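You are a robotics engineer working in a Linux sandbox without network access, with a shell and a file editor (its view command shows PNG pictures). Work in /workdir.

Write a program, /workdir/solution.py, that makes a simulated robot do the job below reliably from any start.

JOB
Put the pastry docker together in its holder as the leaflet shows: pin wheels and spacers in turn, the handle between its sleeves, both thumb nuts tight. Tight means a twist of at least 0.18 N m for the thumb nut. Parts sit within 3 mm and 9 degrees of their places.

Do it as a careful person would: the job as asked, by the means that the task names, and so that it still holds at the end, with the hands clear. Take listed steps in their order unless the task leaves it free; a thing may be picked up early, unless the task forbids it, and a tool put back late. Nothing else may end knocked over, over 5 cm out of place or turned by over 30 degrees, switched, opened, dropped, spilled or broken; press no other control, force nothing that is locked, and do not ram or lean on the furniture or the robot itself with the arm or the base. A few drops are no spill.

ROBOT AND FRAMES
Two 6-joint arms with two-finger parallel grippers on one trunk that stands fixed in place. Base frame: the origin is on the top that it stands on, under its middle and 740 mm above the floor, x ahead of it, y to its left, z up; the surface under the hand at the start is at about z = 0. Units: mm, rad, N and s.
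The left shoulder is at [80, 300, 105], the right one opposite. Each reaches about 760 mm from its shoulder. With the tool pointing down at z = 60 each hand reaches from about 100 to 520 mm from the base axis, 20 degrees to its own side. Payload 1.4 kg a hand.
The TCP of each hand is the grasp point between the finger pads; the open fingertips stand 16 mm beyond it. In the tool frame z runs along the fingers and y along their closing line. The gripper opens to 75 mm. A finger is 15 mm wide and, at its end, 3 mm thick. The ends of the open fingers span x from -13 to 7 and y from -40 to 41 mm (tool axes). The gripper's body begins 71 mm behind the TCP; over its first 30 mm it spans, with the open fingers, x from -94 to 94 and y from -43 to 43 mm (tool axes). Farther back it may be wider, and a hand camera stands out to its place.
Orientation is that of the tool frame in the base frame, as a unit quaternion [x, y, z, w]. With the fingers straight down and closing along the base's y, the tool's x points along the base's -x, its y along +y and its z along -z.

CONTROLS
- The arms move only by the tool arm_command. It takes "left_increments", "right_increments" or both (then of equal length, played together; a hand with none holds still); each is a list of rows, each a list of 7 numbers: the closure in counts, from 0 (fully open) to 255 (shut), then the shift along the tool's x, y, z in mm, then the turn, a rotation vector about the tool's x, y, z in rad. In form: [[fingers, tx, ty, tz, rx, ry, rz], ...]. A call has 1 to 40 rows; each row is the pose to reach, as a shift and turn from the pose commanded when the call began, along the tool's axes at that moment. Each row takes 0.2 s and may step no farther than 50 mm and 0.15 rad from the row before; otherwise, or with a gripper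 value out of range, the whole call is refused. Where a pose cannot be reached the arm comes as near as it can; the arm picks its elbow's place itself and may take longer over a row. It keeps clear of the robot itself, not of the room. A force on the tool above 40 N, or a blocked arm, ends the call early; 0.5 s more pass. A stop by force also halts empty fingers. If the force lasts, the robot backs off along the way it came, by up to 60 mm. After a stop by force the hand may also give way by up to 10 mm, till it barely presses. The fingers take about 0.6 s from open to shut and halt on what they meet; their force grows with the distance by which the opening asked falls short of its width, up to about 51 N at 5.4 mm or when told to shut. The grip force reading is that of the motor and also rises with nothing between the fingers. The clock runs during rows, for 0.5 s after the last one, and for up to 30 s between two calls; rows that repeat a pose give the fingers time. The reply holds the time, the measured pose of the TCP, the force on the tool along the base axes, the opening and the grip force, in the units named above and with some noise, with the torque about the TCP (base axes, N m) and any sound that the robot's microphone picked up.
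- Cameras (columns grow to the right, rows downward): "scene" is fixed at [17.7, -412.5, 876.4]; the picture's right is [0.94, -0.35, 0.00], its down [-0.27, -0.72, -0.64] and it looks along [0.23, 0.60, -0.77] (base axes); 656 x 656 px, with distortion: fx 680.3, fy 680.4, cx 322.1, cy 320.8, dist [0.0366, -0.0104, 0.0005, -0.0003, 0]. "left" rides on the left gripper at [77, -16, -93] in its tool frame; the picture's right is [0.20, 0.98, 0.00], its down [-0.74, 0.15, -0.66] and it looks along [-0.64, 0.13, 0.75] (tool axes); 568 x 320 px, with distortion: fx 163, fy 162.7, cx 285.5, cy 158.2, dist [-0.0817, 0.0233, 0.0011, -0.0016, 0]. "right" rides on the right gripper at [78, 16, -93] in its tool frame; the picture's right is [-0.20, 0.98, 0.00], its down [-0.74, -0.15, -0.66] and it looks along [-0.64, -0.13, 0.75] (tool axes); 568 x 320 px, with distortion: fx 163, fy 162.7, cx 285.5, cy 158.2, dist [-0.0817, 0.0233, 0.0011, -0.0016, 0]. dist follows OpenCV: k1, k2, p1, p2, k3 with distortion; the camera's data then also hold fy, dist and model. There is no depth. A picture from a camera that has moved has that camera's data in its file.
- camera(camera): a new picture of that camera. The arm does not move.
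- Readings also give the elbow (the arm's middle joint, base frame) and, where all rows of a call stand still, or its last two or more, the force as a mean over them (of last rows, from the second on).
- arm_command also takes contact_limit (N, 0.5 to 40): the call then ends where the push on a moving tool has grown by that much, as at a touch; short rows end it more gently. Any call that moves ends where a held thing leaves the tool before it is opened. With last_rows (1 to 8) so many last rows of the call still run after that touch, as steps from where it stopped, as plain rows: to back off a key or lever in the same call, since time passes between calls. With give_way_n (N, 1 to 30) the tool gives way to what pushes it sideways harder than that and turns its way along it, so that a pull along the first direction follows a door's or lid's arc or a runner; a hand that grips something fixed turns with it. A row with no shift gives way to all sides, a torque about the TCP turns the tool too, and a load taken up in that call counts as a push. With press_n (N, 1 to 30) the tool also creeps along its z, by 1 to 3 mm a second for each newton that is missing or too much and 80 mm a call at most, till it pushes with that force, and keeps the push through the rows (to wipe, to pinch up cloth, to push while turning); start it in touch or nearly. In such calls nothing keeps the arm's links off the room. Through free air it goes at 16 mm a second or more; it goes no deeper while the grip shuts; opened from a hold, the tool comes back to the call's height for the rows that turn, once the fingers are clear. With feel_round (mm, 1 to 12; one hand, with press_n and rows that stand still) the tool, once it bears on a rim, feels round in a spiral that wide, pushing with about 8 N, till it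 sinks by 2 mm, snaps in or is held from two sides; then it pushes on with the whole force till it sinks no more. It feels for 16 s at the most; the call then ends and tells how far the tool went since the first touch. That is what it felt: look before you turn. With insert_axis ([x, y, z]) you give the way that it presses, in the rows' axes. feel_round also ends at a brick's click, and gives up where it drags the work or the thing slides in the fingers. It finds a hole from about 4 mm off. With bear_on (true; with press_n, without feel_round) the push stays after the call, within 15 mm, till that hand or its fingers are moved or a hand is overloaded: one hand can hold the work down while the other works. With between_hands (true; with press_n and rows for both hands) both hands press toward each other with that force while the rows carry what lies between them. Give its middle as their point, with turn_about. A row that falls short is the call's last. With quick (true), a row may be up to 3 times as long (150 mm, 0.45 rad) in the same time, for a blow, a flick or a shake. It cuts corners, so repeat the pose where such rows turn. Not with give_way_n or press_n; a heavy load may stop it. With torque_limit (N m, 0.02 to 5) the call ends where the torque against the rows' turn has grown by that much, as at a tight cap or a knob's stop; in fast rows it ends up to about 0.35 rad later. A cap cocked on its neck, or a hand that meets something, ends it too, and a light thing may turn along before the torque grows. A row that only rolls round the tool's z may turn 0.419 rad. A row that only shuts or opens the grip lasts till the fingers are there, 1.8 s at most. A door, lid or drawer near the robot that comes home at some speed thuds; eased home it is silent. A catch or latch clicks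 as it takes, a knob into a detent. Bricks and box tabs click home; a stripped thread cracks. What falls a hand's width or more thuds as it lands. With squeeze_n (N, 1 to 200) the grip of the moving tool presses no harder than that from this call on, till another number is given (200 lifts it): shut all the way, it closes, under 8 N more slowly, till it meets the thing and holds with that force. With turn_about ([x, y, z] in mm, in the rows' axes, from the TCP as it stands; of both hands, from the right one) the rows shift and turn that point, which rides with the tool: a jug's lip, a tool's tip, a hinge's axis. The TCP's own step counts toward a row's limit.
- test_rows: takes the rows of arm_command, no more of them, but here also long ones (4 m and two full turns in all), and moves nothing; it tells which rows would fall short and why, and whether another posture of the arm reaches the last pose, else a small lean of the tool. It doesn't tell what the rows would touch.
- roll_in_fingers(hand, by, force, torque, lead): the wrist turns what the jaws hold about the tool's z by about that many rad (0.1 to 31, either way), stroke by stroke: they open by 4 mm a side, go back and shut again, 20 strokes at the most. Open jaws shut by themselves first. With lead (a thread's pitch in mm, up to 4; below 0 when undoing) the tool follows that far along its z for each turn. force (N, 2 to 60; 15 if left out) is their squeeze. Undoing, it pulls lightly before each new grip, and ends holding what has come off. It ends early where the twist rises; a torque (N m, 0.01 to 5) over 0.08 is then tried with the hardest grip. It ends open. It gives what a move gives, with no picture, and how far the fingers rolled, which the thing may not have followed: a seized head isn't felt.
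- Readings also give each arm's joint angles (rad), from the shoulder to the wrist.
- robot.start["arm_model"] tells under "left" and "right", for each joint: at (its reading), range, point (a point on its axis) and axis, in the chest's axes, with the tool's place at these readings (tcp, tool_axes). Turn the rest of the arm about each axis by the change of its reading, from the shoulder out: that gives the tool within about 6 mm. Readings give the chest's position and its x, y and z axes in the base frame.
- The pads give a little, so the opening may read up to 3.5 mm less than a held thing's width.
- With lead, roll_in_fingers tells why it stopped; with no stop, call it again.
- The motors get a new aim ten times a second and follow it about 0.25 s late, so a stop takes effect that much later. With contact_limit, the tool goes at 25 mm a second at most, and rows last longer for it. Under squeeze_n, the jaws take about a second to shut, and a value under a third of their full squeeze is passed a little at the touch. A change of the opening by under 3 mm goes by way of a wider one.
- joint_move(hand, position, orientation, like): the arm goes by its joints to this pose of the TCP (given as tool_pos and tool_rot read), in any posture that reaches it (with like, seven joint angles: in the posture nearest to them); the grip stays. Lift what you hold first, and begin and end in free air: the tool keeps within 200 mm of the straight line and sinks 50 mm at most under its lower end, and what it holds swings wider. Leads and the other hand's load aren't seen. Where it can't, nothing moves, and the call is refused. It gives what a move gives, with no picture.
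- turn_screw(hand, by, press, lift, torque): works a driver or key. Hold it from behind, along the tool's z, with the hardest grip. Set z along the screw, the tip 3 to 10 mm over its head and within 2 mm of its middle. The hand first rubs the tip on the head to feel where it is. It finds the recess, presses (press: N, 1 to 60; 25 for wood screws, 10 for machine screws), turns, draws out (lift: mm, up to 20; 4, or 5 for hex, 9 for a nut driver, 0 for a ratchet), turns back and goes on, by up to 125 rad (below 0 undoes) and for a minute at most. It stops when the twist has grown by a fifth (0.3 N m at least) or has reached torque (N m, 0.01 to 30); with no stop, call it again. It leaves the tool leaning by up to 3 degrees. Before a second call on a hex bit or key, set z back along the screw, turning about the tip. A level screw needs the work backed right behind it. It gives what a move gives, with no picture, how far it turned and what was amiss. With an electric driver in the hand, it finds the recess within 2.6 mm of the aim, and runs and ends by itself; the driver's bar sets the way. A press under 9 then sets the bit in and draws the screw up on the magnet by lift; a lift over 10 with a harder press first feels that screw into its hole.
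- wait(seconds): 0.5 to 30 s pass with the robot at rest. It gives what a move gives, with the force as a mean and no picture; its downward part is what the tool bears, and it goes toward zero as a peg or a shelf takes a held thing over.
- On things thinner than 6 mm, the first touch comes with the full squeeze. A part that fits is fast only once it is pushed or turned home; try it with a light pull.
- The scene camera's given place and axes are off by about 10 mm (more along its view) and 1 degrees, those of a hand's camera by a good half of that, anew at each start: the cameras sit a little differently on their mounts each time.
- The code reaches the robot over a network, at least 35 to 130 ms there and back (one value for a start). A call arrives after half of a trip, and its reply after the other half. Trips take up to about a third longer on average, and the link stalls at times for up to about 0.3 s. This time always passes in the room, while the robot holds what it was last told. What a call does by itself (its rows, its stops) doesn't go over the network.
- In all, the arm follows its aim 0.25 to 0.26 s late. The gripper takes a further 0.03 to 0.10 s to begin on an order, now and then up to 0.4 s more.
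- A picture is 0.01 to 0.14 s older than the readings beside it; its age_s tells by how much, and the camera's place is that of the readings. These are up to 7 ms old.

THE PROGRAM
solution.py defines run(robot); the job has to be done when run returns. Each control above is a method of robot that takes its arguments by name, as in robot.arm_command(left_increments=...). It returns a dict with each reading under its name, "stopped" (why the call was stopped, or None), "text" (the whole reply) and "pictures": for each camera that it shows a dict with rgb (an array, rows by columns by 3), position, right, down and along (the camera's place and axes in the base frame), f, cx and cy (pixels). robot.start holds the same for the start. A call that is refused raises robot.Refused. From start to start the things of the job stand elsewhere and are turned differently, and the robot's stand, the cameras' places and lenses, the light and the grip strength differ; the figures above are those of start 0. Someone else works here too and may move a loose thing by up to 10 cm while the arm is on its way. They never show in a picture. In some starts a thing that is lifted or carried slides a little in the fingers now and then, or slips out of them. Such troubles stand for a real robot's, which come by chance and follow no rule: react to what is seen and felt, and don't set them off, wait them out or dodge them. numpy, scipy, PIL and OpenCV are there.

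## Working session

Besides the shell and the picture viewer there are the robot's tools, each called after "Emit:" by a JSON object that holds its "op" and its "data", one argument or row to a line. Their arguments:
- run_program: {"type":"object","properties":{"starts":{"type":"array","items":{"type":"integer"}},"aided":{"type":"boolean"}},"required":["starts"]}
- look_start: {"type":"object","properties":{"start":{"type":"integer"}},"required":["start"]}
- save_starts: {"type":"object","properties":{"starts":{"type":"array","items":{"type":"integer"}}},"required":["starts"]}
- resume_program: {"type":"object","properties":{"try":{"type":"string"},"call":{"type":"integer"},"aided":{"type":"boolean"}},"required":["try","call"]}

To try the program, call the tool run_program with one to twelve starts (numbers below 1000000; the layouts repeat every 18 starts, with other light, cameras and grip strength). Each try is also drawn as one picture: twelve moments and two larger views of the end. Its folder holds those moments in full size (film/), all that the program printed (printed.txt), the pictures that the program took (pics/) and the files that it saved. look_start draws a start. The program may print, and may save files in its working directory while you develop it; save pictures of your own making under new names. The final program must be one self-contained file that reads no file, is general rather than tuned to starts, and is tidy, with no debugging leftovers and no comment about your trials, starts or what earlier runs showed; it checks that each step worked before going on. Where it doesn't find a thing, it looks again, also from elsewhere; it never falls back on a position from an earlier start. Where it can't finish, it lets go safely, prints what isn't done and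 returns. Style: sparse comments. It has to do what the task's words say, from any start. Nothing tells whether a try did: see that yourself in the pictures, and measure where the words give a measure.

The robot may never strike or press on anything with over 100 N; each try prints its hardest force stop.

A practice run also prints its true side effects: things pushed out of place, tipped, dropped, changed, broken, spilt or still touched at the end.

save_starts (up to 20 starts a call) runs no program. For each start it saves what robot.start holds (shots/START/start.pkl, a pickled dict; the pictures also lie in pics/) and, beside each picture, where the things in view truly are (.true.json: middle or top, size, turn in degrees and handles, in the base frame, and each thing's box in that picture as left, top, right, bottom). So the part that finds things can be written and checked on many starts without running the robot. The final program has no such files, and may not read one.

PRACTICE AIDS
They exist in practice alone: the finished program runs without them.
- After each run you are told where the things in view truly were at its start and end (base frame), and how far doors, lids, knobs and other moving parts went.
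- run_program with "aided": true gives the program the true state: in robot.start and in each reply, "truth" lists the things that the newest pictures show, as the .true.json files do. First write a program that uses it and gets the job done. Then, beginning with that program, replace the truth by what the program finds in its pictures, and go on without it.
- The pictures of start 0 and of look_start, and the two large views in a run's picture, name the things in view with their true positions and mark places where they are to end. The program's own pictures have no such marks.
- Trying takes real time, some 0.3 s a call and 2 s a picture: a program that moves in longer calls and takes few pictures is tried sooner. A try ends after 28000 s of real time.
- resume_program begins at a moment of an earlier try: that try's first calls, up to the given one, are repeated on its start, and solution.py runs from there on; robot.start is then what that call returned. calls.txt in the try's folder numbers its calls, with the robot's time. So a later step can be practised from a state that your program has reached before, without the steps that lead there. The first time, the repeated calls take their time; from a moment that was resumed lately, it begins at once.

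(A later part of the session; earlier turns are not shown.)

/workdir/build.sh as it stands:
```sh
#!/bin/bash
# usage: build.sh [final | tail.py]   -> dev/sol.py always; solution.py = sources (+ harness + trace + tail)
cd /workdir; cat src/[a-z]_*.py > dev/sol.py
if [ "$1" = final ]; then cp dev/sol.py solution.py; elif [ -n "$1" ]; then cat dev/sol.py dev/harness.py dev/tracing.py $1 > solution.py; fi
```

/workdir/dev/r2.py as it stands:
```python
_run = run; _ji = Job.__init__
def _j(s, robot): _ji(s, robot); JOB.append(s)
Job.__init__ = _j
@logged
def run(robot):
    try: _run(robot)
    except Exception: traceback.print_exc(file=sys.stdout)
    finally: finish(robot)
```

```bash
cd /workdir; cat src/d_shapes.py src/e_scene.py
```

```text
# The parts

def circle(diameter, corners=24, x=0.0):
    angles = (np.arange(corners) + 0.5) * 2 * np.pi / corners
    return np.column_stack([np.cos(angles), np.sin(angles)]) * diameter / 2 + [x, 0]


def rectangle(length, width, radius=0.0, x=0.0):
    corners = circle(2 * radius, 20 if radius else 4)
    return corners + np.sign(circle(1, len(corners))) * [length / 2 - radius, width / 2 - radius] + [x, 0]


class Shape:
    """Convex solids, and edge points: place, tangent, two face normals, sharpness, length."""

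    def __init__(self):
        self.edges = np.zeros((0, 14))
        self.solids, self.bodies = [], []

    def add_edges(self, starts, ends, one, other, sharp):
        lengths = norm(ends - starts, axis=1, keepdims=True)
        counts = np.maximum((lengths / 1.5).round(), 1)
        rows = np.hstack(np.broadcast_arrays(starts, (ends - starts) / lengths, one, other))
        rows = np.column_stack([rows, np.broadcast_to(sharp, len(rows)), lengths / counts])
        rows = np.repeat(rows, counts[:, 0].astype(int), 0)
        steps = np.concatenate([np.arange(count) + 0.5 for count in counts[:, 0]])
        rows[:, :3] += rows[:, 3:6] * rows[:, 13:] * steps[:, None]
        self.edges = np.vstack([self.edges, rows])

    def prism(self, base, low, high, place=np.eye(4), top=None, rims=(True, True)):
        """rims: for the lower and upper rim, whether it is sharp, or None if it is no edge."""
        lower = apply(place, np.insert(base, 2, low, 1))
        upper = apply(place, np.insert(base if top is None else top, 2, high, 1))
        normals = np.cross(np.roll(lower, -1, 0) - lower, upper - lower)
        normals /= norm(normals, axis=1, keepdims=True)
        for rim, facing, sharp in zip((lower, upper), (-1, 1), rims):
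            if sharp is not None:
                self.add_edges(rim, np.roll(rim, -1, 0), normals, facing * place[:3, Z], sharp)
        self.add_edges(lower, upper, normals, np.roll(normals, 1, 0), len(base) == 4)
        return self.solid(np.vstack([lower, upper]))

    def solid(self, corners):
        self.bodies.append(corners)
        self.solids.append(np.unique(ConvexHull(corners).equations.round(5), axis=0))
        return self

    def hole(self, rim, *faces):
        for height, facing in zip(faces, (1, -1)):
            corners = np.insert(rim, 2, height, 1)
            self.add_edges(corners, np.roll(corners, -1, 0), [0, 0, facing], [0, 0, facing], True)
        return self

    def join(self, other, place):
        vectors = (other.edges[:, 3:12].reshape(-1, 3) @ place[:3, :3].T).reshape(-1, 9)
        edges = np.hstack([apply(place, other.edges[:, :3]), vectors, other.edges[:, 12:]])
        self.edges = np.vstack([self.edges, edges])
        for body in other.bodies:
            self.solid(apply(place, body))
        return self

    def hides(self, points, eye):
        planes = np.vstack(self.solids)
        firsts = np.cumsum([0] + [len(solid) for solid in self.solids[:-1]])
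        rate = (eye - points) @ planes[:, :3].T + 1e-9
        crossing = -(points @ planes[:, :3].T + planes[:, 3] + 0.25) / rate
        enters = np.maximum.reduceat(np.where(rate < 0, crossing, 0), firsts, 1)
        leaves = np.minimum.reduceat(np.where(rate > 0, crossing, 1), firsts, 1)
        return (np.maximum(enters, 0) < np.minimum(leaves, 1)).any(1)

    def visible(self, eye):
        rays = eye - self.edges[:, :3]
        rays /= norm(rays, axis=1, keepdims=True)
        one, other = (rays * self.edges[:, 6:9]).sum(1), (rays * self.edges[:, 9:12]).sum(1)
        edges = self.edges[(one * other < 0) | (self.edges[:, 12] * np.minimum(one, other) > 0.1)]
        return edges[~self.hides(edges[:, :3], eye)]

    def corners(self):
        corners = np.vstack(self.bodies)
        return corners[ConvexHull(corners).vertices]

    def centre(self):
        return (self.corners.min(0) + self.corners.max(0)) / 2

    def radius(self):
        return norm(self.corners - self.centre, axis=1).max()


AXLE, BAR = -28, 28
HOLDER_TOP, SHOULDER, STUD_TOP = 22, 127, 143
ALONG_X, ON_SIDE = spin(Y, np.pi / 2), spin(X, -np.pi / 2)
ON_BOARD = spin(Z, np.pi / 2) @ shift(0, -72, 24) @ ON_SIDE


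def ring_shape(diameter, bore, height, corners=24):
    return Shape().prism(circle(diameter, corners), 0, height).hole(circle(bore, 16), height, 0)


def wheel_shape():
    shape = ring_shape(34, 11.2, 14, 32)
    for pin in range(16):
        place = shift(z=7 + 3.5 * (-1) ** pin) @ spin(Z, pin * np.pi / 8) @ ALONG_X
        shape.prism(circle(4.4, 6), 17, 26.3, place, circle(2.9, 6), (None, False))
    return shape


def plate_shape():
    shape = Shape().prism(rectangle(86, 30, 8.5), 0, 5)
    return shape.hole(circle(6.6, 12, AXLE), 5, 0).hole(circle(6.6, 12, BAR), 5, 0)


def handle_shape():
    shape = Shape().prism(rectangle(22.5, 22.5), 0, 24).hole(rectangle(11.3, 11.3), 24, 0)
    profile = [(11.2, 15.5), (26, 15.6), (40, 22.9), (89, 24.8), (122, 24.6), (130, 17.6)]
    for (start, thin), (end, thick) in zip(profile, profile[1:]):
        shape.prism(circle(thin), start, end, shift(z=12.2) @ ALONG_X, circle(thick),
                    (None, False if end == 130 else None))
    return shape


def frame_shape():
    shape = Shape().prism(rectangle(86, 30, 8.5), 0, 5)
    shape.prism(circle(8.8, 20, AXLE), 5, SHOULDER).prism(rectangle(9.8, 9.8, 0, BAR), 5, SHOULDER)
    for x, foot in ((AXLE, 13.5), (BAR, 11)):
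        shape.prism(circle(5.6, 12, x), SHOULDER, STUD_TOP, rims=(None, True))
        shape.prism(circle(0.7 * foot, 16, x), -15, -11, top=circle(foot, 16, x), rims=(False, None))
        shape.prism(circle(foot, 16, x), -11, 0, rims=(None, True))
    return shape


def holder_shape():
    shape = Shape().prism(rectangle(120, 56, 8.3), 1, HOLDER_TOP, rims=(None, True))
    shape.hole(circle(17, 20, AXLE), HOLDER_TOP).hole(circle(13, 20, BAR), HOLDER_TOP)
    return shape.prism(rectangle(160, 20), 0, 2, rims=(False, False))


def rack_shape(length, width, rail, spacing, height):
    shape = Shape().prism(rectangle(length, width), 0, 4.5)
    for x in (-spacing / 2, spacing / 2):
        shape.prism(rectangle(6, rail, 0, x), 4.5, height)
    return shape


SHAPES = {"wheel": wheel_shape(), "spacer": ring_shape(21.8, 11.5, 12),
          "sleeve": ring_shape(22.5, 16, 48), "nut": ring_shape(25.6, 7, 14, 12),
          "handle": handle_shape(), "plate": plate_shape(), "frame": frame_shape(),
          "holder": holder_shape(), "board": rack_shape(118, 108, 100, 90, 19),
          "rack": rack_shape(76, 50, 38, 30, 13)}
SHAPES["laden board"] = Shape().join(SHAPES["board"], shift()).join(SHAPES["frame"], ON_BOARD)
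ROUND = ("wheel", "spacer", "sleeve", "nut")


# The scene

SAMPLES = np.random.default_rng(0).normal(size=(1200, 7)) * (np.arange(1200) > 0)[:, None]


def flat_play(pose, spread, turn, rise=0.05, tip=1e-3):
    """The play of a thing that lies on the table, in its own axes."""
    axes = block_diag(pose[:3, :3].T, pose[:3, :3].T)
    return axes * [spread, spread, rise, tip, tip, turn]


class Thing:
    """Something in the pictures. The columns of play are the ways it may differ from anchor."""

    def __init__(self, kind, pose, play):
        self.kind, self.shape = kind, SHAPES.get(kind)
        self.pose = self.anchor = pose
        self.play = play
        self.landmark = True
        self.support = 0
        self.doubts = 1

    @property
    def firmness(self):
        return inv(self.play @ self.play.T)

    @property
    def corners(self):
        return apply(self.pose, self.shape.corners)

    @property
    def middle(self):
        return apply(self.pose, self.shape.centre)

    @property
    def upright(self):
        return self.kind in ROUND and abs(self.pose[Z, Z]) > 0.8

    @property
    def bodies(self):
        bodies = [self.shape.corners] if self.kind in ("wheel", "handle") else self.shape.bodies
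        return [apply(self.pose, body) for body in bodies]

    @property
    def balls(self):
        points = apply(self.pose, self.shape.edges[:, :3])
        return np.insert(points[np.unique(points // 20, axis=0, return_index=True)[1]], 3, 5, 1)

    @property
    def blocks(self):
        if self.upright:
            corners = self.corners
            radius = norm(corners[:, :2] - self.middle[:2], axis=1).max()
            return [block(*self.middle[:2], corners[:, Z].max(), radius)]
        return [block_round(body) for body in self.bodies]

    def hold_at(self, pose, play):
        self.pose = self.anchor = pose
        self.play = play

    def may_hide(self, other, eye):
        near, far = self.middle - eye, other.middle - eye
        share = min(near @ far / (far @ far), 1)
        return norm(near - share * far) < self.shape.radius + share * other.shape.radius

    def search(self, views, others=(), count=400):
        """Moves the thing within its play to where its outline agrees best with the pictures."""
        best = np.zeros(self.play.shape[1])
        for scale, samples in ((1, count), (0.3, count // 3)):
            steps = best + scale * SAMPLES[:samples, :len(best)]
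            poses = self.anchor @ twist(steps @ self.play.T)
            outlines = [view.outline(self, others) for view in views]
            scores = sum(view.agreement(outline, poses) for view, outline in zip(views, outlines))
            scores = scores / (sum(map(len, outlines)) + 1) - 0.005 * (steps ** 2).sum(1)
            best, self.pose = steps[scores.argmax()], poses[scores.argmax()]
        return scores.max()

    def fit(self, views, others=(), radii=(2.5, 1.5, 1, 1)):
        """Fits the pose to the edges; gives the share of the outline that is then seen."""
        for radius in radii:
            hessian = self.firmness
            gradient = -hessian @ untwist(inv(self.anchor) @ self.pose)
            seen = [[0]]
            for view in views:
                outline = view.outline(self, others)
                if len(outline):
                    sighting, place = view.sighting(outline, radius), inv(view.pose) @ self.pose
                    misses, slopes = view.residuals(apply(place, sighting[:, :3]), sighting)
                    weights = sighting[:, 7] / (1 + (misses / radius) ** 2)
                    slopes = slopes @ adjoint(place) * weights[:, None]
                    hessian = hessian + slopes.T @ slopes
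                    gradient = gradient + slopes.T @ (misses * weights)
                    seen.append(sighting[:, 7] ** 2 * (np.abs(misses) < 0.7))
            self.pose = self.pose @ twist(np.linalg.solve(hessian, gradient))
        return np.concatenate(seen).mean()


class Scene:
    """Keeps the things and the arms' calibration in agreement with all pictures."""

    ARM_PLAY = np.r_[[1.5 * DEG] * 3, [2.5 * DEG] * 3, [3] * 3, [0.6 * DEG] * 2, [6, 6, 9], [DEG] * 3]

    def __init__(self, arms):
        self.arms = arms
        self.views, self.tips, self.things = [], [], []
        self.calibrated = False

    def adjust(self, views, rounds, tolerance):
        """Bundle adjustment of these views, the things in them and, at first, the calibration."""
        arms = [] if self.calibrated else self.arms
        things = list({thing: None for view in views for thing in view.sightings})
        sizes = [17] * len(arms) + [6] * len(things)
        columns = dict(zip(arms + things, np.split(np.arange(sum(sizes)), np.cumsum(sizes))))
        prior = block_diag(*[np.diag(self.ARM_PLAY ** -2) for _ in arms],
                           *[thing.firmness for thing in things])
        slacks = {}
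        for _ in range(rounds if things else 0):
            state = [arm.errors for arm in arms]
            state += [untwist(inv(thing.anchor) @ thing.pose) for thing in things]
            hessian, gradient = prior.copy(), -prior @ np.concatenate(state)
            for view, sighting in self.tips if arms else []:
                misses, slopes = view.residuals(apply(inv(view.arm.mount), sighting[:, :3]), sighting)
                slopes, used = -slopes * sighting[:, 7:], columns[view.arm][11:]
                hessian[np.ix_(used, used)] += slopes.T @ slopes
                gradient[used] += slopes.T @ (misses * sighting[:, 7])
            for view in views:
                if view.sightings:
                    used = np.concatenate([columns[key] for key in (view.arm, *view.sightings)
                                           if key in columns])
                    normal = self.view_equations(view, tolerance)
                    slack = np.linalg.solve(normal[:6, :6], normal[:6, 6:])
                    normal = normal[6:, 6:] - normal[6:, :6] @ slack
                    hessian[np.ix_(used, used)] += normal[:-1, :-1]
                    gradient[used] += normal[:-1, -1]
                    slacks[view] = slack, used
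            step = np.linalg.solve(hessian, gradient)
            for arm in arms:
                arm.errors = arm.errors + step[columns[arm]]
            for thing in things:
                thing.pose = thing.pose @ twist(step[columns[thing]])
            for view, (slack, used) in slacks.items():
                view.slack = slack @ np.r_[-step[used], 1]
        for view in views:
            view.slack = view.slack * (view in slacks)
            view.pose = view.arm.camera(view.posture)[0] @ twist(view.slack)

    def view_equations(self, view, tolerance):
        """Normal equations over the view's own slack, its arm's errors and the things in it."""
        pose, effects = view.arm.camera(view.posture)
        back = inv(pose @ twist(view.slack))
        sightings = list(view.sightings.values())
        owner = np.repeat(np.arange(len(sightings)), [len(each) for each in sightings])
        places = [back @ thing.pose for thing in view.sightings]
        points = np.vstack([apply(place, each[:, :3]) for place, each in zip(places, sightings)])
        misses, slopes = view.residuals(points, np.vstack(sightings))
        weights = np.vstack(sightings)[:, 7] / (1 + (misses / tolerance) ** 2)
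        rows = [-slopes] if self.calibrated else [-slopes, -slopes @ effects]
        rows += [slopes @ adjoint(place) * (owner == i)[:, None] for i, place in enumerate(places)]
        rows = np.column_stack(rows + [misses - slopes @ view.slack]) * weights[:, None]
        normal = rows.T @ rows
        normal[:6, :6] += inv(self.wobble(effects) @ self.wobble(effects).T)
        return normal

    @staticmethod
    def wobble(effects):
        """The ways in which a camera may stand off its calibrated pose."""
        return np.hstack([effects[:, :6] * 0.2 * DEG, np.diag([0.3] * 3 + [0.001] * 3)])

    def register(self, views, radii):
        """Adjusts to the edges of the known things."""
        for radius in radii:
            for view in views:
                view.sightings = {}
                for thing in self.things:
                    near = norm(thing.middle - view.pose[:3, 3]) < 560
                    if near and thing.landmark and view.locate(thing.corners)[1].mean() > 0.3:
                        outline = view.outline(thing, self.things)
                        if len(outline) > 12:
                            view.sightings[thing] = view.sighting(outline, radius)
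            self.adjust(views, 2, radius)

    def bootstrap(self):
        """A first calibration, from blobs of colour that several pictures show."""
        for arm in self.arms:
            for _ in range(3):
                rows = [view.residuals(apply(inv(arm.mount), sighting[:, :3]), sighting)
                        for view, sighting in self.tips if view.arm is arm]
                misses, slopes = map(np.concatenate, zip(*rows))
                arm.errors[11:14] -= np.linalg.lstsq(slopes[:, :3], misses, rcond=None)[0]
        for view in self.views:
            view.pose = view.arm.camera(view.posture)[0]
            view.cover_hand()
        blobs = [(view, *blob) for view in self.views for blob in view.blobs()]
        tones = np.array([tone for _, tone, _ in blobs])
        for radius in (45, 35, 25, 18, 12, 10):
            spots = np.array([view.ground(pixel, 10)[0] for view, _, pixel in blobs])
            distances = norm(spots[:, None] - spots, axis=2) + 1e3 * (tones[:, None] != tones)
            left = np.ones(len(blobs), bool)
            for view in self.views:
                view.sightings = {}
            while left.any():
                seed = np.argmax(np.exp(-2 * (distances / radius) ** 2) @ left * left)
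                group = [i for i in np.argsort(-distances[seed]) if left[i] and distances[seed, i] < radius]
                left[group] = False
                play = flat_play(np.eye(4), 50, 1e-3, 10 if tones[seed] == BLACK else 2)
                thing = Thing(None, shift(*spots[group].mean(0)), play)
                for i in group if len(group) > 1 else []:
                    blobs[i][0].sightings[thing] = point_sighting([0, 0, 0], blobs[i][2], 1.5)
            self.adjust(self.views, 3, radius / 4)
```

```bash
cd /workdir; ./build.sh dev/r2.py; python3 -c "import solution"; cp -r src src_042; rm -f dev/dry2.py; df -h /workdir | tail -1
```

```text
/dev/vda        252G  2.9G   79G   4% /
```

Emit:
{"op": "run_program", "data": {
  "starts": [96,98,103,105,107,91,95,104,90,92,94,101]
}}

```text
start 96: the program ran to its end; ended at 1227 s after 893 calls; force stops 0; side effects: none; picture: runs/042_start96/film.png
truly, at the start (base frame, mm): docker frame middle [442.0, -253.0, 24.0], turned 172.0 degrees; pin wheel middle [266.0, 187.0, 7.0], turned 110.0 degrees; pin wheel middle [139.0, 180.0, 7.0], turned 127.0 degrees; spacer ring middle [363.0, 355.0, 6.0], turned 23.0 degrees; pin wheel middle [266.0, 363.0, 7.0], turned 161.0 degrees; spacer ring middle [155.0, 437.0, 6.0], turned 40.0 degrees; pin wheel middle [436.0, 336.0, 7.0], turned 169.0 degrees; spacer ring middle [332.0, 171.0, 6.0], turned 22.0 degrees; pin wheel middle [362.0, 242.0, 7.0], turned 176.0 degrees; long sleeve middle [430.0, 9.0, 24.0], turned 98.0 degrees; long sleeve middle [371.0, 12.0, 24.0], turned 125.0 degrees; docker handle middle [290.0, -240.0, 12.0], turned -159.0 degrees; cheek plate middle [403.0, 150.0, 16.0], turned -96.0 degrees; thumb nut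 middle [380.0, -54.0, 7.0], turned 100.0 degrees; thumb nut middle [365.0, -127.0, 7.0], turned 125.0 degrees; drying board middle [441.0, -260.0, 10.0], turned -98.0 degrees
truly, at the end (base frame, mm): docker frame middle [281.0, 70.0, 86.0], turned -91.0 degrees; pin wheel middle [281.0, 98.0, 88.0], turned 115.0 degrees; pin wheel middle [282.0, 98.0, 139.0], turned 126.0 degrees; pin wheel middle [282.0, 98.0, 113.0], turned 81.0 degrees; spacer ring middle [282.0, 98.0, 126.0], turned -111.0 degrees; pin wheel middle [282.0, 98.0, 62.0], turned 112.0 degrees; pin wheel middle [282.0, 98.0, 36.0], turned 170.0 degrees; long sleeve middle [280.0, 42.0, 124.0], turned 98.0 degrees; long sleeve middle [281.0, 42.0, 51.0], turned 127.0 degrees; docker handle middle [280.0, -17.0, 85.0], turned -91.0 degrees; cheek plate middle [282.0, 70.0, 151.0], turned -91.0 degrees; thumb nut middle [282.0, 98.0, 161.0], turned 109.0 degrees; thumb nut middle [280.0, 42.0, 161.0], turned 160.0 degrees; cube tin middle [241.0, -400.0, 28.0], turned -93.0 degrees; cube tin middle [341.0, -400.0, 28.0], turned -88.0 degrees; cube tin middle [241.0, -495.0, 28.0], turned -86.0 degrees
done 16 [893 1227s] cpu 47 heard [(157, ' thud')]
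[575 757s] SETBACK the plate would not go on < insert<fit_part<advance<mount<work<run<run<

start 98: the program ran to its end; ended at 1235 s after 867 calls; force stops 0; side effects: none; picture: runs/042_start98/film.png
truly, at the start (base frame, mm): docker frame middle [421.0, -321.0, 24.0], turned 165.0 degrees; pin wheel middle [147.0, 41.0, 7.0], turned 62.0 degrees; spacer ring middle [194.0, -68.0, 6.0], turned 98.0 degrees; pin wheel middle [250.0, 107.0, 7.0], turned 136.0 degrees; spacer ring middle [356.0, 77.0, 6.0], turned -2.0 degrees; pin wheel middle [156.0, 285.0, 7.0], turned 147.0 degrees; spacer ring middle [484.0, 338.0, 6.0], turned 14.0 degrees; pin wheel middle [246.0, 201.0, 7.0], turned 167.0 degrees; spacer ring middle [105.0, 180.0, 6.0], turned 120.0 degrees; pin wheel middle [386.0, 190.0, 7.0], turned -170.0 degrees; long sleeve middle [409.0, -47.0, 24.0], turned 120.0 degrees; long sleeve middle [422.0, -159.0, 24.0], turned 118.0 degrees; docker handle middle [144.0, -143.0, 12.0], turned -164.0 degrees; cheek plate middle [346.0, -36.0, 16.0], turned -90.0 degrees; thumb nut middle [261.0, -129.0, 7.0], turned 73.0 degrees; thumb nut middle [310.0, -236.0, 7.0], turned 76.0 degrees
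truly, at the end (base frame, mm): docker frame middle [281.0, -30.0, 86.0], turned -91.0 degrees; pin wheel middle [281.0, -2.0, 113.0], turned 61.0 degrees; pin wheel middle [281.0, -2.0, 36.0], turned 144.0 degrees; pin wheel middle [281.0, -2.0, 139.0], turned -57.0 degrees; pin wheel middle [281.0, -2.0, 88.0], turned 172.0 degrees; spacer ring middle [281.0, -2.0, 126.0], turned 79.0 degrees; pin wheel middle [282.0, -2.0, 62.0], turned -175.0 degrees; long sleeve middle [281.0, -58.0, 124.0], turned 124.0 degrees; long sleeve middle [280.0, -58.0, 51.0], turned 120.0 degrees; docker handle middle [279.0, -117.0, 85.0], turned -91.0 degrees; cheek plate middle [281.0, -30.0, 151.0], turned -91.0 degrees; thumb nut middle [281.0, -58.0, 161.0], turned 169.0 degrees; thumb nut middle [281.0, -2.0, 161.0], turned 75.0 degrees; cube tin middle [241.0, -500.0, 28.0], turned -93.0 degrees; cube tin middle [341.0, -500.0, 28.0], turned -88.0 degrees; cube tin middle [241.0, -595.0, 28.0], turned -86.0 degrees
done 16 [867 1235s] cpu 49 heard []
[348 497s] SETBACK there is no room at the spacer < pick<fetch<advance<mount<work<run<run<
[353 501s] SETBACK there is no room at the spacer < pick<fetch<advance<mount<work<run<run<
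[500 699s] SETBACK the arm was held up: stopped in row 1 (right hand): the held thing left

start 103: the program ran to its end; ended at 1155 s after 817 calls; force stops 0; side effects: none; picture: runs/042_start103/film.png
truly, at the start (base frame, mm): docker frame middle [445.0, -336.0, 24.0], turned 173.0 degrees; pin wheel middle [174.0, 58.0, 7.0], turned 55.0 degrees; spacer ring middle [389.0, -58.0, 6.0], turned 23.0 degrees; pin wheel middle [161.0, 222.0, 7.0], turned 128.0 degrees; spacer ring middle [433.0, -186.0, 6.0], turned -130.0 degrees; pin wheel middle [261.0, 168.0, 7.0], turned 127.0 degrees; spacer ring middle [212.0, -77.0, 6.0], turned 167.0 degrees; pin wheel middle [441.0, 227.0, 7.0], turned 136.0 degrees; spacer ring middle [451.0, 300.0, 6.0], turned -160.0 degrees; pin wheel middle [350.0, 156.0, 7.0], turned -158.0 degrees; long sleeve middle [438.0, 4.0, 24.0], turned 93.0 degrees; long sleeve middle [487.0, -93.0, 24.0], turned 95.0 degrees; docker handle middle [282.0, -271.0, 12.0], turned -102.0 degrees; cheek plate middle [367.0, 44.0, 16.0], turned -106.0 degrees; thumb nut middle [275.0, -163.0, 7.0], turned 98.0 degrees; thumb nut middle [379.0, -216.0, 7.0], turned 19.0 degrees
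truly, at the end (base frame, mm): docker frame middle [281.0, -30.0, 86.0], turned -91.0 degrees; pin wheel middle [281.0, -2.0, 113.0], turned 54.0 degrees; pin wheel middle [281.0, -2.0, 139.0], turned -102.0 degrees; pin wheel middle [282.0, -2.0, 36.0], turned 126.0 degrees; pin wheel middle [281.0, -2.0, 62.0], turned 82.0 degrees; pin wheel middle [281.0, -2.0, 88.0], turned 142.0 degrees; long sleeve middle [280.0, -58.0, 51.0], turned 102.0 degrees; long sleeve middle [280.0, -58.0, 124.0], turned 95.0 degrees; docker handle middle [279.0, -117.0, 85.0], turned -91.0 degrees; cheek plate middle [281.0, -30.0, 151.0], turned -91.0 degrees; thumb nut middle [280.0, -58.0, 161.0], turned 122.0 degrees; thumb nut middle [281.0, -2.0, 161.0], turned 68.0 degrees; cube tin middle [241.0, -500.0, 28.0], turned -93.0 degrees; cube tin middle [341.0, -500.0, 28.0], turned -88.0 degrees; cube tin middle [241.0, -595.0, 28.0], turned -86.0 degrees; cube tin middle [341.0, -595.0, 28.0], turned -95.0 degrees
done 16 [817 1155s] cpu 48 heard []
[136 206s] SETBACK the wheel is gone from its place < pick<fetch<advance<mount<work<run<ru

start 105: the program ran to its end; ended at 1122 s after 782 calls; force stops 0; side effects: none; picture: runs/042_start105/film.png
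truly, at the start (base frame, mm): docker frame middle [419.0, -164.0, 24.0], turned 180.0 degrees; pin wheel middle [205.0, 229.0, 7.0], turned 94.0 degrees; spacer ring middle [348.0, 251.0, 6.0], turned 99.0 degrees; pin wheel middle [266.0, 336.0, 7.0], turned 102.0 degrees; spacer ring middle [338.0, 154.0, 6.0], turned -81.0 degrees; spacer ring middle [434.0, 330.0, 6.0], turned 38.0 degrees; pin wheel middle [419.0, 454.0, 7.0], turned 152.0 degrees; spacer ring middle [127.0, 351.0, 6.0], turned -111.0 degrees; pin wheel middle [350.0, 314.0, 7.0], turned 180.0 degrees; long sleeve middle [443.0, 91.0, 24.0], turned 78.0 degrees; long sleeve middle [436.0, 14.0, 24.0], turned 66.0 degrees; docker handle middle [266.0, -43.0, 12.0], turned -75.0 degrees; cheek plate middle [446.0, 211.0, 16.0], turned -122.0 degrees; thumb nut middle [352.0, 82.0, 7.0], turned -46.0 degrees; thumb nut middle [255.0, 68.0, 7.0], turned 53.0 degrees; cube tin middle [341.0, -300.0, 28.0], turned -88.0 degrees
truly, at the end (base frame, mm): docker frame middle [281.0, 170.0, 86.0], turned -91.0 degrees; pin wheel middle [281.0, 198.0, 139.0], turned 100.0 degrees; spacer ring middle [282.0, 198.0, 75.0], turned 97.0 degrees; pin wheel middle [282.0, 198.0, 62.0], turned 52.0 degrees; spacer ring middle [281.0, 198.0, 100.0], turned -82.0 degrees; pin wheel middle [281.0, 198.0, 113.0], turned 143.0 degrees; spacer ring middle [282.0, 198.0, 49.0], turned 34.0 degrees; pin wheel middle [282.0, 199.0, 36.0], turned 95.0 degrees; spacer ring middle [281.0, 198.0, 126.0], turned -52.0 degrees; pin wheel middle [282.0, 198.0, 88.0], turned 170.0 degrees; long sleeve middle [280.0, 142.0, 124.0], turned 89.0 degrees; long sleeve middle [281.0, 142.0, 51.0], turned 69.0 degrees; docker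 handle middle [280.0, 83.0, 85.0], turned -91.0 degrees; cheek plate middle [280.0, 170.0, 151.0], turned 89.0 degrees; thumb nut middle [281.0, 142.0, 161.0], turned 50.0 degrees; thumb nut middle [281.0, 198.0, 161.0], turned -59.0 degrees
done 16 [782 1122s] cpu 53 heard [(399, ' thud')]

start 107: the program ran to its end; ended at 1217 s after 821 calls; force stops 0; side effects: none; picture: runs/042_start107/film.png
truly, at the start (base frame, mm): docker frame middle [449.0, -53.0, 24.0], turned 177.0 degrees; pin wheel middle [186.0, 286.0, 7.0], turned 61.0 degrees; spacer ring middle [421.0, 479.0, 6.0], turned 147.0 degrees; pin wheel middle [156.0, 432.0, 7.0], turned 128.0 degrees; spacer ring middle [95.0, 560.0, 6.0], turned -15.0 degrees; pin wheel middle [221.0, 533.0, 7.0], turned 79.0 degrees; spacer ring middle [546.0, 519.0, 6.0], turned -111.0 degrees; pin wheel middle [350.0, 549.0, 7.0], turned -108.0 degrees; spacer ring middle [340.0, 443.0, 6.0], turned 75.0 degrees; pin wheel middle [248.0, 422.0, 7.0], turned -163.0 degrees; long sleeve middle [330.0, 240.0, 24.0], turned 114.0 degrees; long sleeve middle [350.0, 63.0, 24.0], turned 164.0 degrees; docker handle middle [168.0, 128.0, 12.0], turned -137.0 degrees; cheek plate middle [417.0, 270.0, 16.0], turned -60.0 degrees; thumb nut middle [293.0, 143.0, 7.0], turned 112.0 degrees; thumb nut middle [412.0, 154.0, 7.0], turned -128.0 degrees
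truly, at the end (base frame, mm): docker frame middle [281.0, 270.0, 86.0], turned -91.0 degrees; pin wheel middle [281.0, 298.0, 139.0], turned 67.0 degrees; spacer ring middle [281.0, 298.0, 75.0], turned 163.0 degrees; pin wheel middle [281.0, 298.0, 113.0], turned 52.0 degrees; pin wheel middle [282.0, 298.0, 36.0], turned 21.0 degrees; spacer ring middle [281.0, 298.0, 126.0], turned -119.0 degrees; pin wheel middle [281.0, 298.0, 62.0], turned -119.0 degrees; spacer ring middle [281.0, 298.0, 100.0], turned 71.0 degrees; pin wheel middle [281.0, 298.0, 88.0], turned -162.0 degrees; long sleeve middle [281.0, 242.0, 124.0], turned 111.0 degrees; long sleeve middle [281.0, 242.0, 51.0], turned 156.0 degrees; docker handle middle [280.0, 183.0, 85.0], turned -91.0 degrees; cheek plate middle [281.0, 269.0, 151.0], turned -91.0 degrees; thumb nut middle [281.0, 242.0, 161.0], turned 165.0 degrees; thumb nut middle [281.0, 298.0, 161.0], turned -87.0 degrees; cube tin middle [241.0, -295.0, 28.0], turned -86.0 degrees
done 16 [821 1217s] cpu 58 heard []

start 91: the program ran to its end; ended at 1460 s after 1013 calls; force stops 0; side effects: none; picture: runs/042_start91/film.png
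truly, at the start (base frame, mm): docker frame middle [328.0, -9.0, 24.0], turned -161.0 degrees; pin wheel middle [170.0, 414.0, 7.0], turned 74.0 degrees; spacer ring middle [149.0, 240.0, 6.0], turned 79.0 degrees; pin wheel middle [116.0, 559.0, 7.0], turned 140.0 degrees; spacer ring middle [391.0, 267.0, 6.0], turned 27.0 degrees; pin wheel middle [219.0, 640.0, 7.0], turned 109.0 degrees; spacer ring middle [248.0, 437.0, 6.0], turned -106.0 degrees; pin wheel middle [209.0, 558.0, 7.0], turned -179.0 degrees; spacer ring middle [369.0, 475.0, 6.0], turned -102.0 degrees; pin wheel middle [346.0, 555.0, 7.0], turned 82.0 degrees; long sleeve middle [259.0, 163.0, 24.0], turned 127.0 degrees; long sleeve middle [436.0, 216.0, 24.0], turned -137.0 degrees; docker handle middle [119.0, 45.0, 12.0], turned -59.0 degrees; cheek plate middle [324.0, 399.0, 16.0], turned -77.0 degrees; thumb nut middle [289.0, 298.0, 7.0], turned 69.0 degrees; thumb nut middle [378.0, 208.0, 7.0], turned 64.0 degrees
truly, at the end (base frame, mm): docker frame middle [231.0, 320.0, 86.0], turned -91.0 degrees; pin wheel middle [232.0, 348.0, 139.0], turned 80.0 degrees; spacer ring middle [232.0, 348.0, 126.0], turned 164.0 degrees; pin wheel middle [232.0, 348.0, 113.0], turned 53.0 degrees; pin wheel middle [231.0, 348.0, 36.0], turned 54.0 degrees; pin wheel middle [232.0, 348.0, 88.0], turned 176.0 degrees; pin wheel middle [232.0, 348.0, 62.0], turned 79.0 degrees; long sleeve middle [231.0, 292.0, 124.0], turned 131.0 degrees; long sleeve middle [230.0, 292.0, 51.0], turned -139.0 degrees; docker handle middle [230.0, 233.0, 85.0], turned -91.0 degrees; cheek plate middle [231.0, 320.0, 151.0], turned -92.0 degrees; thumb nut middle [231.0, 292.0, 161.0], turned -16.0 degrees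; thumb nut middle [231.0, 348.0, 161.0], turned 119.0 degrees; cube tin middle [191.0, -245.0, 28.0], turned -86.0 degrees; cube tin middle [291.0, -245.0, 28.0], turned -95.0 degrees; cocoa dough coil middle [326.0, -395.0, 22.0], turned -130.0 degrees
done 16 [1013 1460s] cpu 73 heard [(506, ' thud')]
[198 319s] SETBACK no free way < route<travel<go<park<hand_over<pick<fetch<advance<mount<w
[401 588s] SETBACK there is no room at the spacer < pick<fetch<advance<mount<work<run<run<
[506 736s] SETBACK the arm was held up: stopped in row 7 (left hand): the held thing left

start 95: the program ran to its end; ended at 1130 s after 798 calls; force stops 0; side effects: none; picture: runs/042_start95/film.png
truly, at the start (base frame, mm): docker frame middle [413.0, 75.0, 24.0], turned -175.0 degrees; pin wheel middle [241.0, 498.0, 7.0], turned 87.0 degrees; spacer ring middle [82.0, 690.0, 6.0], turned 23.0 degrees; pin wheel middle [239.0, 595.0, 7.0], turned 108.0 degrees; spacer ring middle [383.0, 506.0, 6.0], turned -49.0 degrees; pin wheel middle [285.0, 726.0, 7.0], turned 173.0 degrees; spacer ring middle [151.0, 575.0, 6.0], turned 113.0 degrees; pin wheel middle [442.0, 609.0, 7.0], turned 152.0 degrees; spacer ring middle [248.0, 801.0, 6.0], turned 89.0 degrees; pin wheel middle [451.0, 471.0, 7.0], turned -163.0 degrees; long sleeve middle [407.0, 290.0, 24.0], turned 27.0 degrees; long sleeve middle [434.0, 192.0, 24.0], turned 102.0 degrees; cheek plate middle [399.0, 375.0, 16.0], turned -70.0 degrees; thumb nut middle [258.0, 280.0, 7.0], turned 79.0 degrees; thumb nut middle [269.0, 172.0, 7.0], turned 77.0 degrees; cocoa dough coil middle [376.0, -345.0, 22.0], turned -130.0 degrees
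truly, at the end (base frame, mm): docker frame middle [281.0, 370.0, 86.0], turned -91.0 degrees; pin wheel middle [282.0, 398.0, 88.0], turned 76.0 degrees; pin wheel middle [282.0, 398.0, 139.0], turned 112.0 degrees; spacer ring middle [282.0, 398.0, 126.0], turned -50.0 degrees; pin wheel middle [282.0, 398.0, 113.0], turned 172.0 degrees; pin wheel middle [281.0, 398.0, 62.0], turned 155.0 degrees; spacer ring middle [282.0, 398.0, 100.0], turned 29.0 degrees; pin wheel middle [282.0, 398.0, 36.0], turned -162.0 degrees; long sleeve middle [280.0, 343.0, 51.0], turned 12.0 degrees; long sleeve middle [281.0, 342.0, 124.0], turned 98.0 degrees; docker handle middle [280.0, 283.0, 85.0], turned -91.0 degrees; cheek plate middle [281.0, 370.0, 151.0], turned -91.0 degrees; thumb nut middle [281.0, 398.0, 161.0], turned 79.0 degrees; thumb nut middle [281.0, 342.0, 161.0], turned 41.0 degrees; cube tin middle [241.0, -195.0, 28.0], turned -86.0 degrees; cube tin middle [341.0, -195.0, 28.0], turned -95.0 degrees
done 16 [798 1130s] cpu 59 heard [(206, ' thud')]
[113 171s] SETBACK the handle slipped out < check_hold<line_up<set_down<make_room<prepare<

start 104: the program ran to its end; ended at 1149 s after 819 calls; force stops 0; side effects: none; picture: runs/042_start104/film.png
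truly, at the start (base frame, mm): docker frame middle [377.0, -295.0, 24.0], turned -180.0 degrees; pin wheel middle [184.0, 182.0, 7.0], turned 97.0 degrees; spacer ring middle [590.0, 279.0, 6.0], turned 171.0 degrees; pin wheel middle [266.0, 250.0, 7.0], turned 116.0 degrees; spacer ring middle [215.0, 78.0, 6.0], turned 134.0 degrees; pin wheel middle [157.0, 343.0, 7.0], turned 115.0 degrees; spacer ring middle [378.0, 450.0, 6.0], turned 54.0 degrees; pin wheel middle [296.0, 344.0, 7.0], turned -158.0 degrees; spacer ring middle [542.0, 330.0, 6.0], turned 129.0 degrees; pin wheel middle [412.0, 229.0, 7.0], turned -152.0 degrees; long sleeve middle [440.0, -10.0, 24.0], turned 90.0 degrees; long sleeve middle [435.0, -163.0, 24.0], turned -156.0 degrees; docker handle middle [273.0, -131.0, 12.0], turned -51.0 degrees; cheek plate middle [371.0, 51.0, 16.0], turned -91.0 degrees; thumb nut middle [381.0, -106.0, 7.0], turned 5.0 degrees; thumb nut middle [449.0, -77.0, 7.0], turned 73.0 degrees
truly, at the end (base frame, mm): docker frame middle [281.0, 20.0, 86.0], turned -91.0 degrees; pin wheel middle [282.0, 49.0, 36.0], turned 98.0 degrees; pin wheel middle [282.0, 49.0, 113.0], turned 112.0 degrees; spacer ring middle [282.0, 49.0, 126.0], turned 135.0 degrees; pin wheel middle [282.0, 49.0, 139.0], turned 142.0 degrees; pin wheel middle [282.0, 49.0, 88.0], turned 144.0 degrees; pin wheel middle [281.0, 49.0, 62.0], turned -157.0 degrees; long sleeve middle [281.0, -8.0, 124.0], turned 86.0 degrees; long sleeve middle [280.0, -7.0, 51.0], turned -137.0 degrees; docker handle middle [280.0, -67.0, 85.0], turned -91.0 degrees; cheek plate middle [281.0, 21.0, 151.0], turned -91.0 degrees; thumb nut middle [280.0, -8.0, 161.0], turned 2.0 degrees; thumb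 nut middle [282.0, 48.0, 161.0], turned 31.0 degrees; cube tin middle [241.0, -450.0, 28.0], turned -93.0 degrees; cube tin middle [241.0, -545.0, 28.0], turned -86.0 degrees; cube tin middle [340.0, -454.0, 28.0], turned -88.0 degrees
done 16 [819 1149s] cpu 44 heard []

start 90: the program ran to its end; ended at 1303 s after 902 calls; force stops 0; side effects: none; picture: runs/042_start90/film.png
truly, at the start (base frame, mm): docker frame middle [436.0, -133.0, 24.0], turned -166.0 degrees; pin wheel middle [204.0, 301.0, 7.0], turned 81.0 degrees; spacer ring middle [158.0, 79.0, 6.0], turned 11.0 degrees; pin wheel middle [190.0, 418.0, 7.0], turned 96.0 degrees; spacer ring middle [430.0, 74.0, 6.0], turned 5.0 degrees; pin wheel middle [195.0, 501.0, 7.0], turned 175.0 degrees; spacer ring middle [202.0, 221.0, 6.0], turned 117.0 degrees; pin wheel middle [373.0, 453.0, 7.0], turned 157.0 degrees; spacer ring middle [374.0, 379.0, 6.0], turned -115.0 degrees; pin wheel middle [299.0, 344.0, 7.0], turned -176.0 degrees; long sleeve middle [383.0, 162.0, 24.0], turned -84.0 degrees; long sleeve middle [357.0, 104.0, 24.0], turned 107.0 degrees; docker handle middle [163.0, -10.0, 12.0], turned 14.0 degrees; cheek plate middle [366.0, 251.0, 16.0], turned -86.0 degrees; thumb nut middle [440.0, 170.0, 7.0], turned 52.0 degrees; thumb nut middle [295.0, 47.0, 7.0], turned 59.0 degrees
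truly, at the end (base frame, mm): docker frame middle [281.0, 170.0, 86.0], turned -91.0 degrees; pin wheel middle [282.0, 198.0, 113.0], turned 20.0 degrees; pin wheel middle [282.0, 198.0, 139.0], turned -10.0 degrees; pin wheel middle [282.0, 198.0, 88.0], turned 97.0 degrees; spacer ring middle [282.0, 198.0, 126.0], turned 80.0 degrees; pin wheel middle [282.0, 198.0, 62.0], turned 99.0 degrees; pin wheel middle [282.0, 198.0, 36.0], turned -175.0 degrees; long sleeve middle [280.0, 142.0, 124.0], turned -87.0 degrees; long sleeve middle [280.0, 142.0, 51.0], turned 136.0 degrees; docker handle middle [279.0, 83.0, 85.0], turned -91.0 degrees; cheek plate middle [282.0, 170.0, 151.0], turned -91.0 degrees; thumb nut middle [281.0, 198.0, 161.0], turned 31.0 degrees; thumb nut middle [281.0, 142.0, 161.0], turned 8.0 degrees; cube tin middle [241.0, -300.0, 28.0], turned -93.0 degrees; cube tin middle [241.0, -395.0, 28.0], turned -86.0 degrees; cube tin middle [341.0, -300.0, 28.0], turned -88.0 degrees
done 16 [902 1303s] cpu 59 heard [(252, ' thud')]
[106 158s] SETBACK the arm was held up: stopped in row 1 (left hand): the held thing left 
[515 702s] SETBACK the arm was held up: stopped in row 1 (left hand): the held thing left

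start 92: the program ran to its end; ended at 1383 s after 917 calls; force stops 0; side effects: none; picture: runs/042_start92/film.png
truly, at the start (base frame, mm): docker frame middle [354.0, -154.0, 24.0], turned -178.0 degrees; pin wheel middle [156.0, 242.0, 7.0], turned 61.0 degrees; spacer ring middle [313.0, 567.0, 6.0], turned -87.0 degrees; pin wheel middle [250.0, 318.0, 7.0], turned 128.0 degrees; spacer ring middle [121.0, 590.0, 6.0], turned -57.0 degrees; pin wheel middle [262.0, 439.0, 7.0], turned 152.0 degrees; pin wheel middle [344.0, 495.0, 7.0], turned -178.0 degrees; spacer ring middle [454.0, 350.0, 6.0], turned 63.0 degrees; pin wheel middle [390.0, 354.0, 7.0], turned -168.0 degrees; long sleeve middle [342.0, 205.0, 24.0], turned 115.0 degrees; long sleeve middle [446.0, 146.0, 24.0], turned 67.0 degrees; docker handle middle [125.0, 6.0, 12.0], turned 89.0 degrees; cheek plate middle [416.0, 225.0, 16.0], turned -116.0 degrees; thumb nut middle [261.0, 35.0, 7.0], turned 37.0 degrees; thumb nut middle [340.0, 60.0, 7.0], turned 122.0 degrees; cube tin middle [341.0, -300.0, 28.0], turned -88.0 degrees
truly, at the end (base frame, mm): docker frame middle [281.0, 170.0, 86.0], turned -91.0 degrees; pin wheel middle [282.0, 198.0, 139.0], turned 34.0 degrees; spacer ring middle [282.0, 198.0, 100.0], turned -175.0 degrees; pin wheel middle [282.0, 198.0, 113.0], turned 68.0 degrees; spacer ring middle [281.0, 198.0, 75.0], turned -162.0 degrees; pin wheel middle [281.0, 198.0, 88.0], turned 96.0 degrees; spacer ring middle [282.0, 198.0, 126.0], turned -157.0 degrees; pin wheel middle [282.0, 198.0, 62.0], turned 127.0 degrees; spacer ring middle [282.0, 198.0, 49.0], turned 62.0 degrees; pin wheel middle [282.0, 198.0, 36.0], turned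 -169.0 degrees; long sleeve middle [281.0, 142.0, 124.0], turned 43.0 degrees; long sleeve middle [281.0, 143.0, 51.0], turned 77.0 degrees; docker handle middle [280.0, 83.0, 85.0], turned -91.0 degrees; cheek plate middle [281.0, 170.0, 151.0], turned 89.0 degrees; thumb nut middle [281.0, 198.0, 161.0], turned 60.0 degrees; thumb nut middle [281.0, 142.0, 161.0], turned -155.0 degrees
done 16 [917 1383s] cpu 58 heard []
[393 579s] SETBACK the hand did not get to its place < settle<pick<fetch<advance<mount<wor
[401 593s] SETBACK there is no room at the wheel < pick<fetch<advance<mount<work<run<run<r

start 94: the program ran to its end; ended at 1143 s after 772 calls; force stops 0; side effects: none; picture: runs/042_start94/film.png
truly, at the start (base frame, mm): docker frame middle [449.0, -230.0, 24.0], turned 180.0 degrees; pin wheel middle [211.0, 111.0, 7.0], turned 128.0 degrees; spacer ring middle [463.0, 191.0, 6.0], turned 156.0 degrees; pin wheel middle [160.0, 254.0, 7.0], turned -20.0 degrees; spacer ring middle [378.0, 79.0, 6.0], turned -65.0 degrees; pin wheel middle [189.0, 421.0, 7.0], turned 137.0 degrees; spacer ring middle [330.0, 463.0, 6.0], turned -124.0 degrees; pin wheel middle [247.0, 304.0, 7.0], turned 158.0 degrees; spacer ring middle [470.0, 374.0, 6.0], turned -82.0 degrees; pin wheel middle [405.0, 279.0, 7.0], turned 161.0 degrees; long sleeve middle [380.0, 19.0, 24.0], turned 14.0 degrees; long sleeve middle [414.0, -98.0, 24.0], turned 103.0 degrees; docker handle middle [163.0, -154.0, 12.0], turned -17.0 degrees; cheek plate middle [445.0, 88.0, 16.0], turned -73.0 degrees; thumb nut middle [292.0, -46.0, 7.0], turned -142.0 degrees; thumb nut middle [306.0, -164.0, 7.0], turned 103.0 degrees
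truly, at the end (base frame, mm): docker frame middle [281.0, 70.0, 86.0], turned -91.0 degrees; pin wheel middle [282.0, 98.0, 113.0], turned 126.0 degrees; spacer ring middle [281.0, 98.0, 49.0], turned 161.0 degrees; pin wheel middle [282.0, 98.0, 139.0], turned 54.0 degrees; spacer ring middle [282.0, 98.0, 126.0], turned -64.0 degrees; pin wheel middle [282.0, 98.0, 88.0], turned 22.0 degrees; spacer ring middle [281.0, 98.0, 100.0], turned 161.0 degrees; pin wheel middle [281.0, 98.0, 62.0], turned 98.0 degrees; spacer ring middle [282.0, 98.0, 75.0], turned -143.0 degrees; pin wheel middle [282.0, 98.0, 36.0], turned 153.0 degrees; long sleeve middle [280.0, 42.0, 51.0], turned -4.0 degrees; long sleeve middle [281.0, 42.0, 124.0], turned 92.0 degrees; docker handle middle [280.0, -17.0, 85.0], turned -91.0 degrees; cheek plate middle [281.0, 70.0, 151.0], turned -91.0 degrees; thumb nut middle [281.0, 98.0, 161.0], turned -110.0 degrees; thumb nut middle [281.0, 42.0, 161.0], turned 147.0 degrees
done 16 [772 1143s] cpu 45 heard []
[137 209s] SETBACK the wheel is gone from its place < pick<fetch<advance<mount<work<run<ru
[341 483s] SETBACK there is no room at the wheel < pick<fetch<advance<mount<work<run<run<r

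start 101: the program ran to its end; ended at 1167 s after 783 calls; force stops 0; side effects: none; picture: runs/042_start101/film.png
truly, at the start (base frame, mm): docker frame middle [427.0, -134.0, 24.0], turned 165.0 degrees; pin wheel middle [233.0, 311.0, 7.0], turned 83.0 degrees; spacer ring middle [148.0, 118.0, 6.0], turned 76.0 degrees; pin wheel middle [211.0, 401.0, 7.0], turned 118.0 degrees; spacer ring middle [206.0, 202.0, 6.0], turned 29.0 degrees; pin wheel middle [204.0, 507.0, 7.0], turned 172.0 degrees; spacer ring middle [394.0, 539.0, 6.0], turned 120.0 degrees; pin wheel middle [452.0, 447.0, 7.0], turned -156.0 degrees; spacer ring middle [369.0, 293.0, 6.0], turned -159.0 degrees; pin wheel middle [353.0, 399.0, 7.0], turned -173.0 degrees; long sleeve middle [385.0, 100.0, 24.0], turned 90.0 degrees; long sleeve middle [385.0, 151.0, 24.0], turned 121.0 degrees; docker handle middle [161.0, -88.0, 12.0], turned 137.0 degrees; cheek plate middle [468.0, 205.0, 16.0], turned -87.0 degrees; thumb nut middle [338.0, 84.0, 7.0], turned 21.0 degrees; thumb nut middle [273.0, 47.0, 7.0], turned 81.0 degrees
truly, at the end (base frame, mm): docker frame middle [281.0, 170.0, 86.0], turned -91.0 degrees; pin wheel middle [281.0, 198.0, 113.0], turned 21.0 degrees; spacer ring middle [281.0, 198.0, 100.0], turned 162.0 degrees; pin wheel middle [281.0, 198.0, 139.0], turned 22.0 degrees; spacer ring middle [281.0, 198.0, 126.0], turned 32.0 degrees; pin wheel middle [281.0, 198.0, 36.0], turned 82.0 degrees; spacer ring middle [281.0, 198.0, 75.0], turned 52.0 degrees; pin wheel middle [281.0, 198.0, 88.0], turned 164.0 degrees; spacer ring middle [282.0, 198.0, 49.0], turned -158.0 degrees; pin wheel middle [281.0, 198.0, 62.0], turned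 142.0 degrees; long sleeve middle [280.0, 142.0, 124.0], turned 89.0 degrees; long sleeve middle [280.0, 143.0, 51.0], turned 124.0 degrees; docker handle middle [280.0, 83.0, 85.0], turned -91.0 degrees; cheek plate middle [280.0, 170.0, 151.0], turned -91.0 degrees; thumb nut middle [281.0, 142.0, 161.0], turned 98.0 degrees; thumb nut middle [281.0, 198.0, 161.0], turned 77.0 degrees
done 16 [783 1167s] cpu 47 heard []
```

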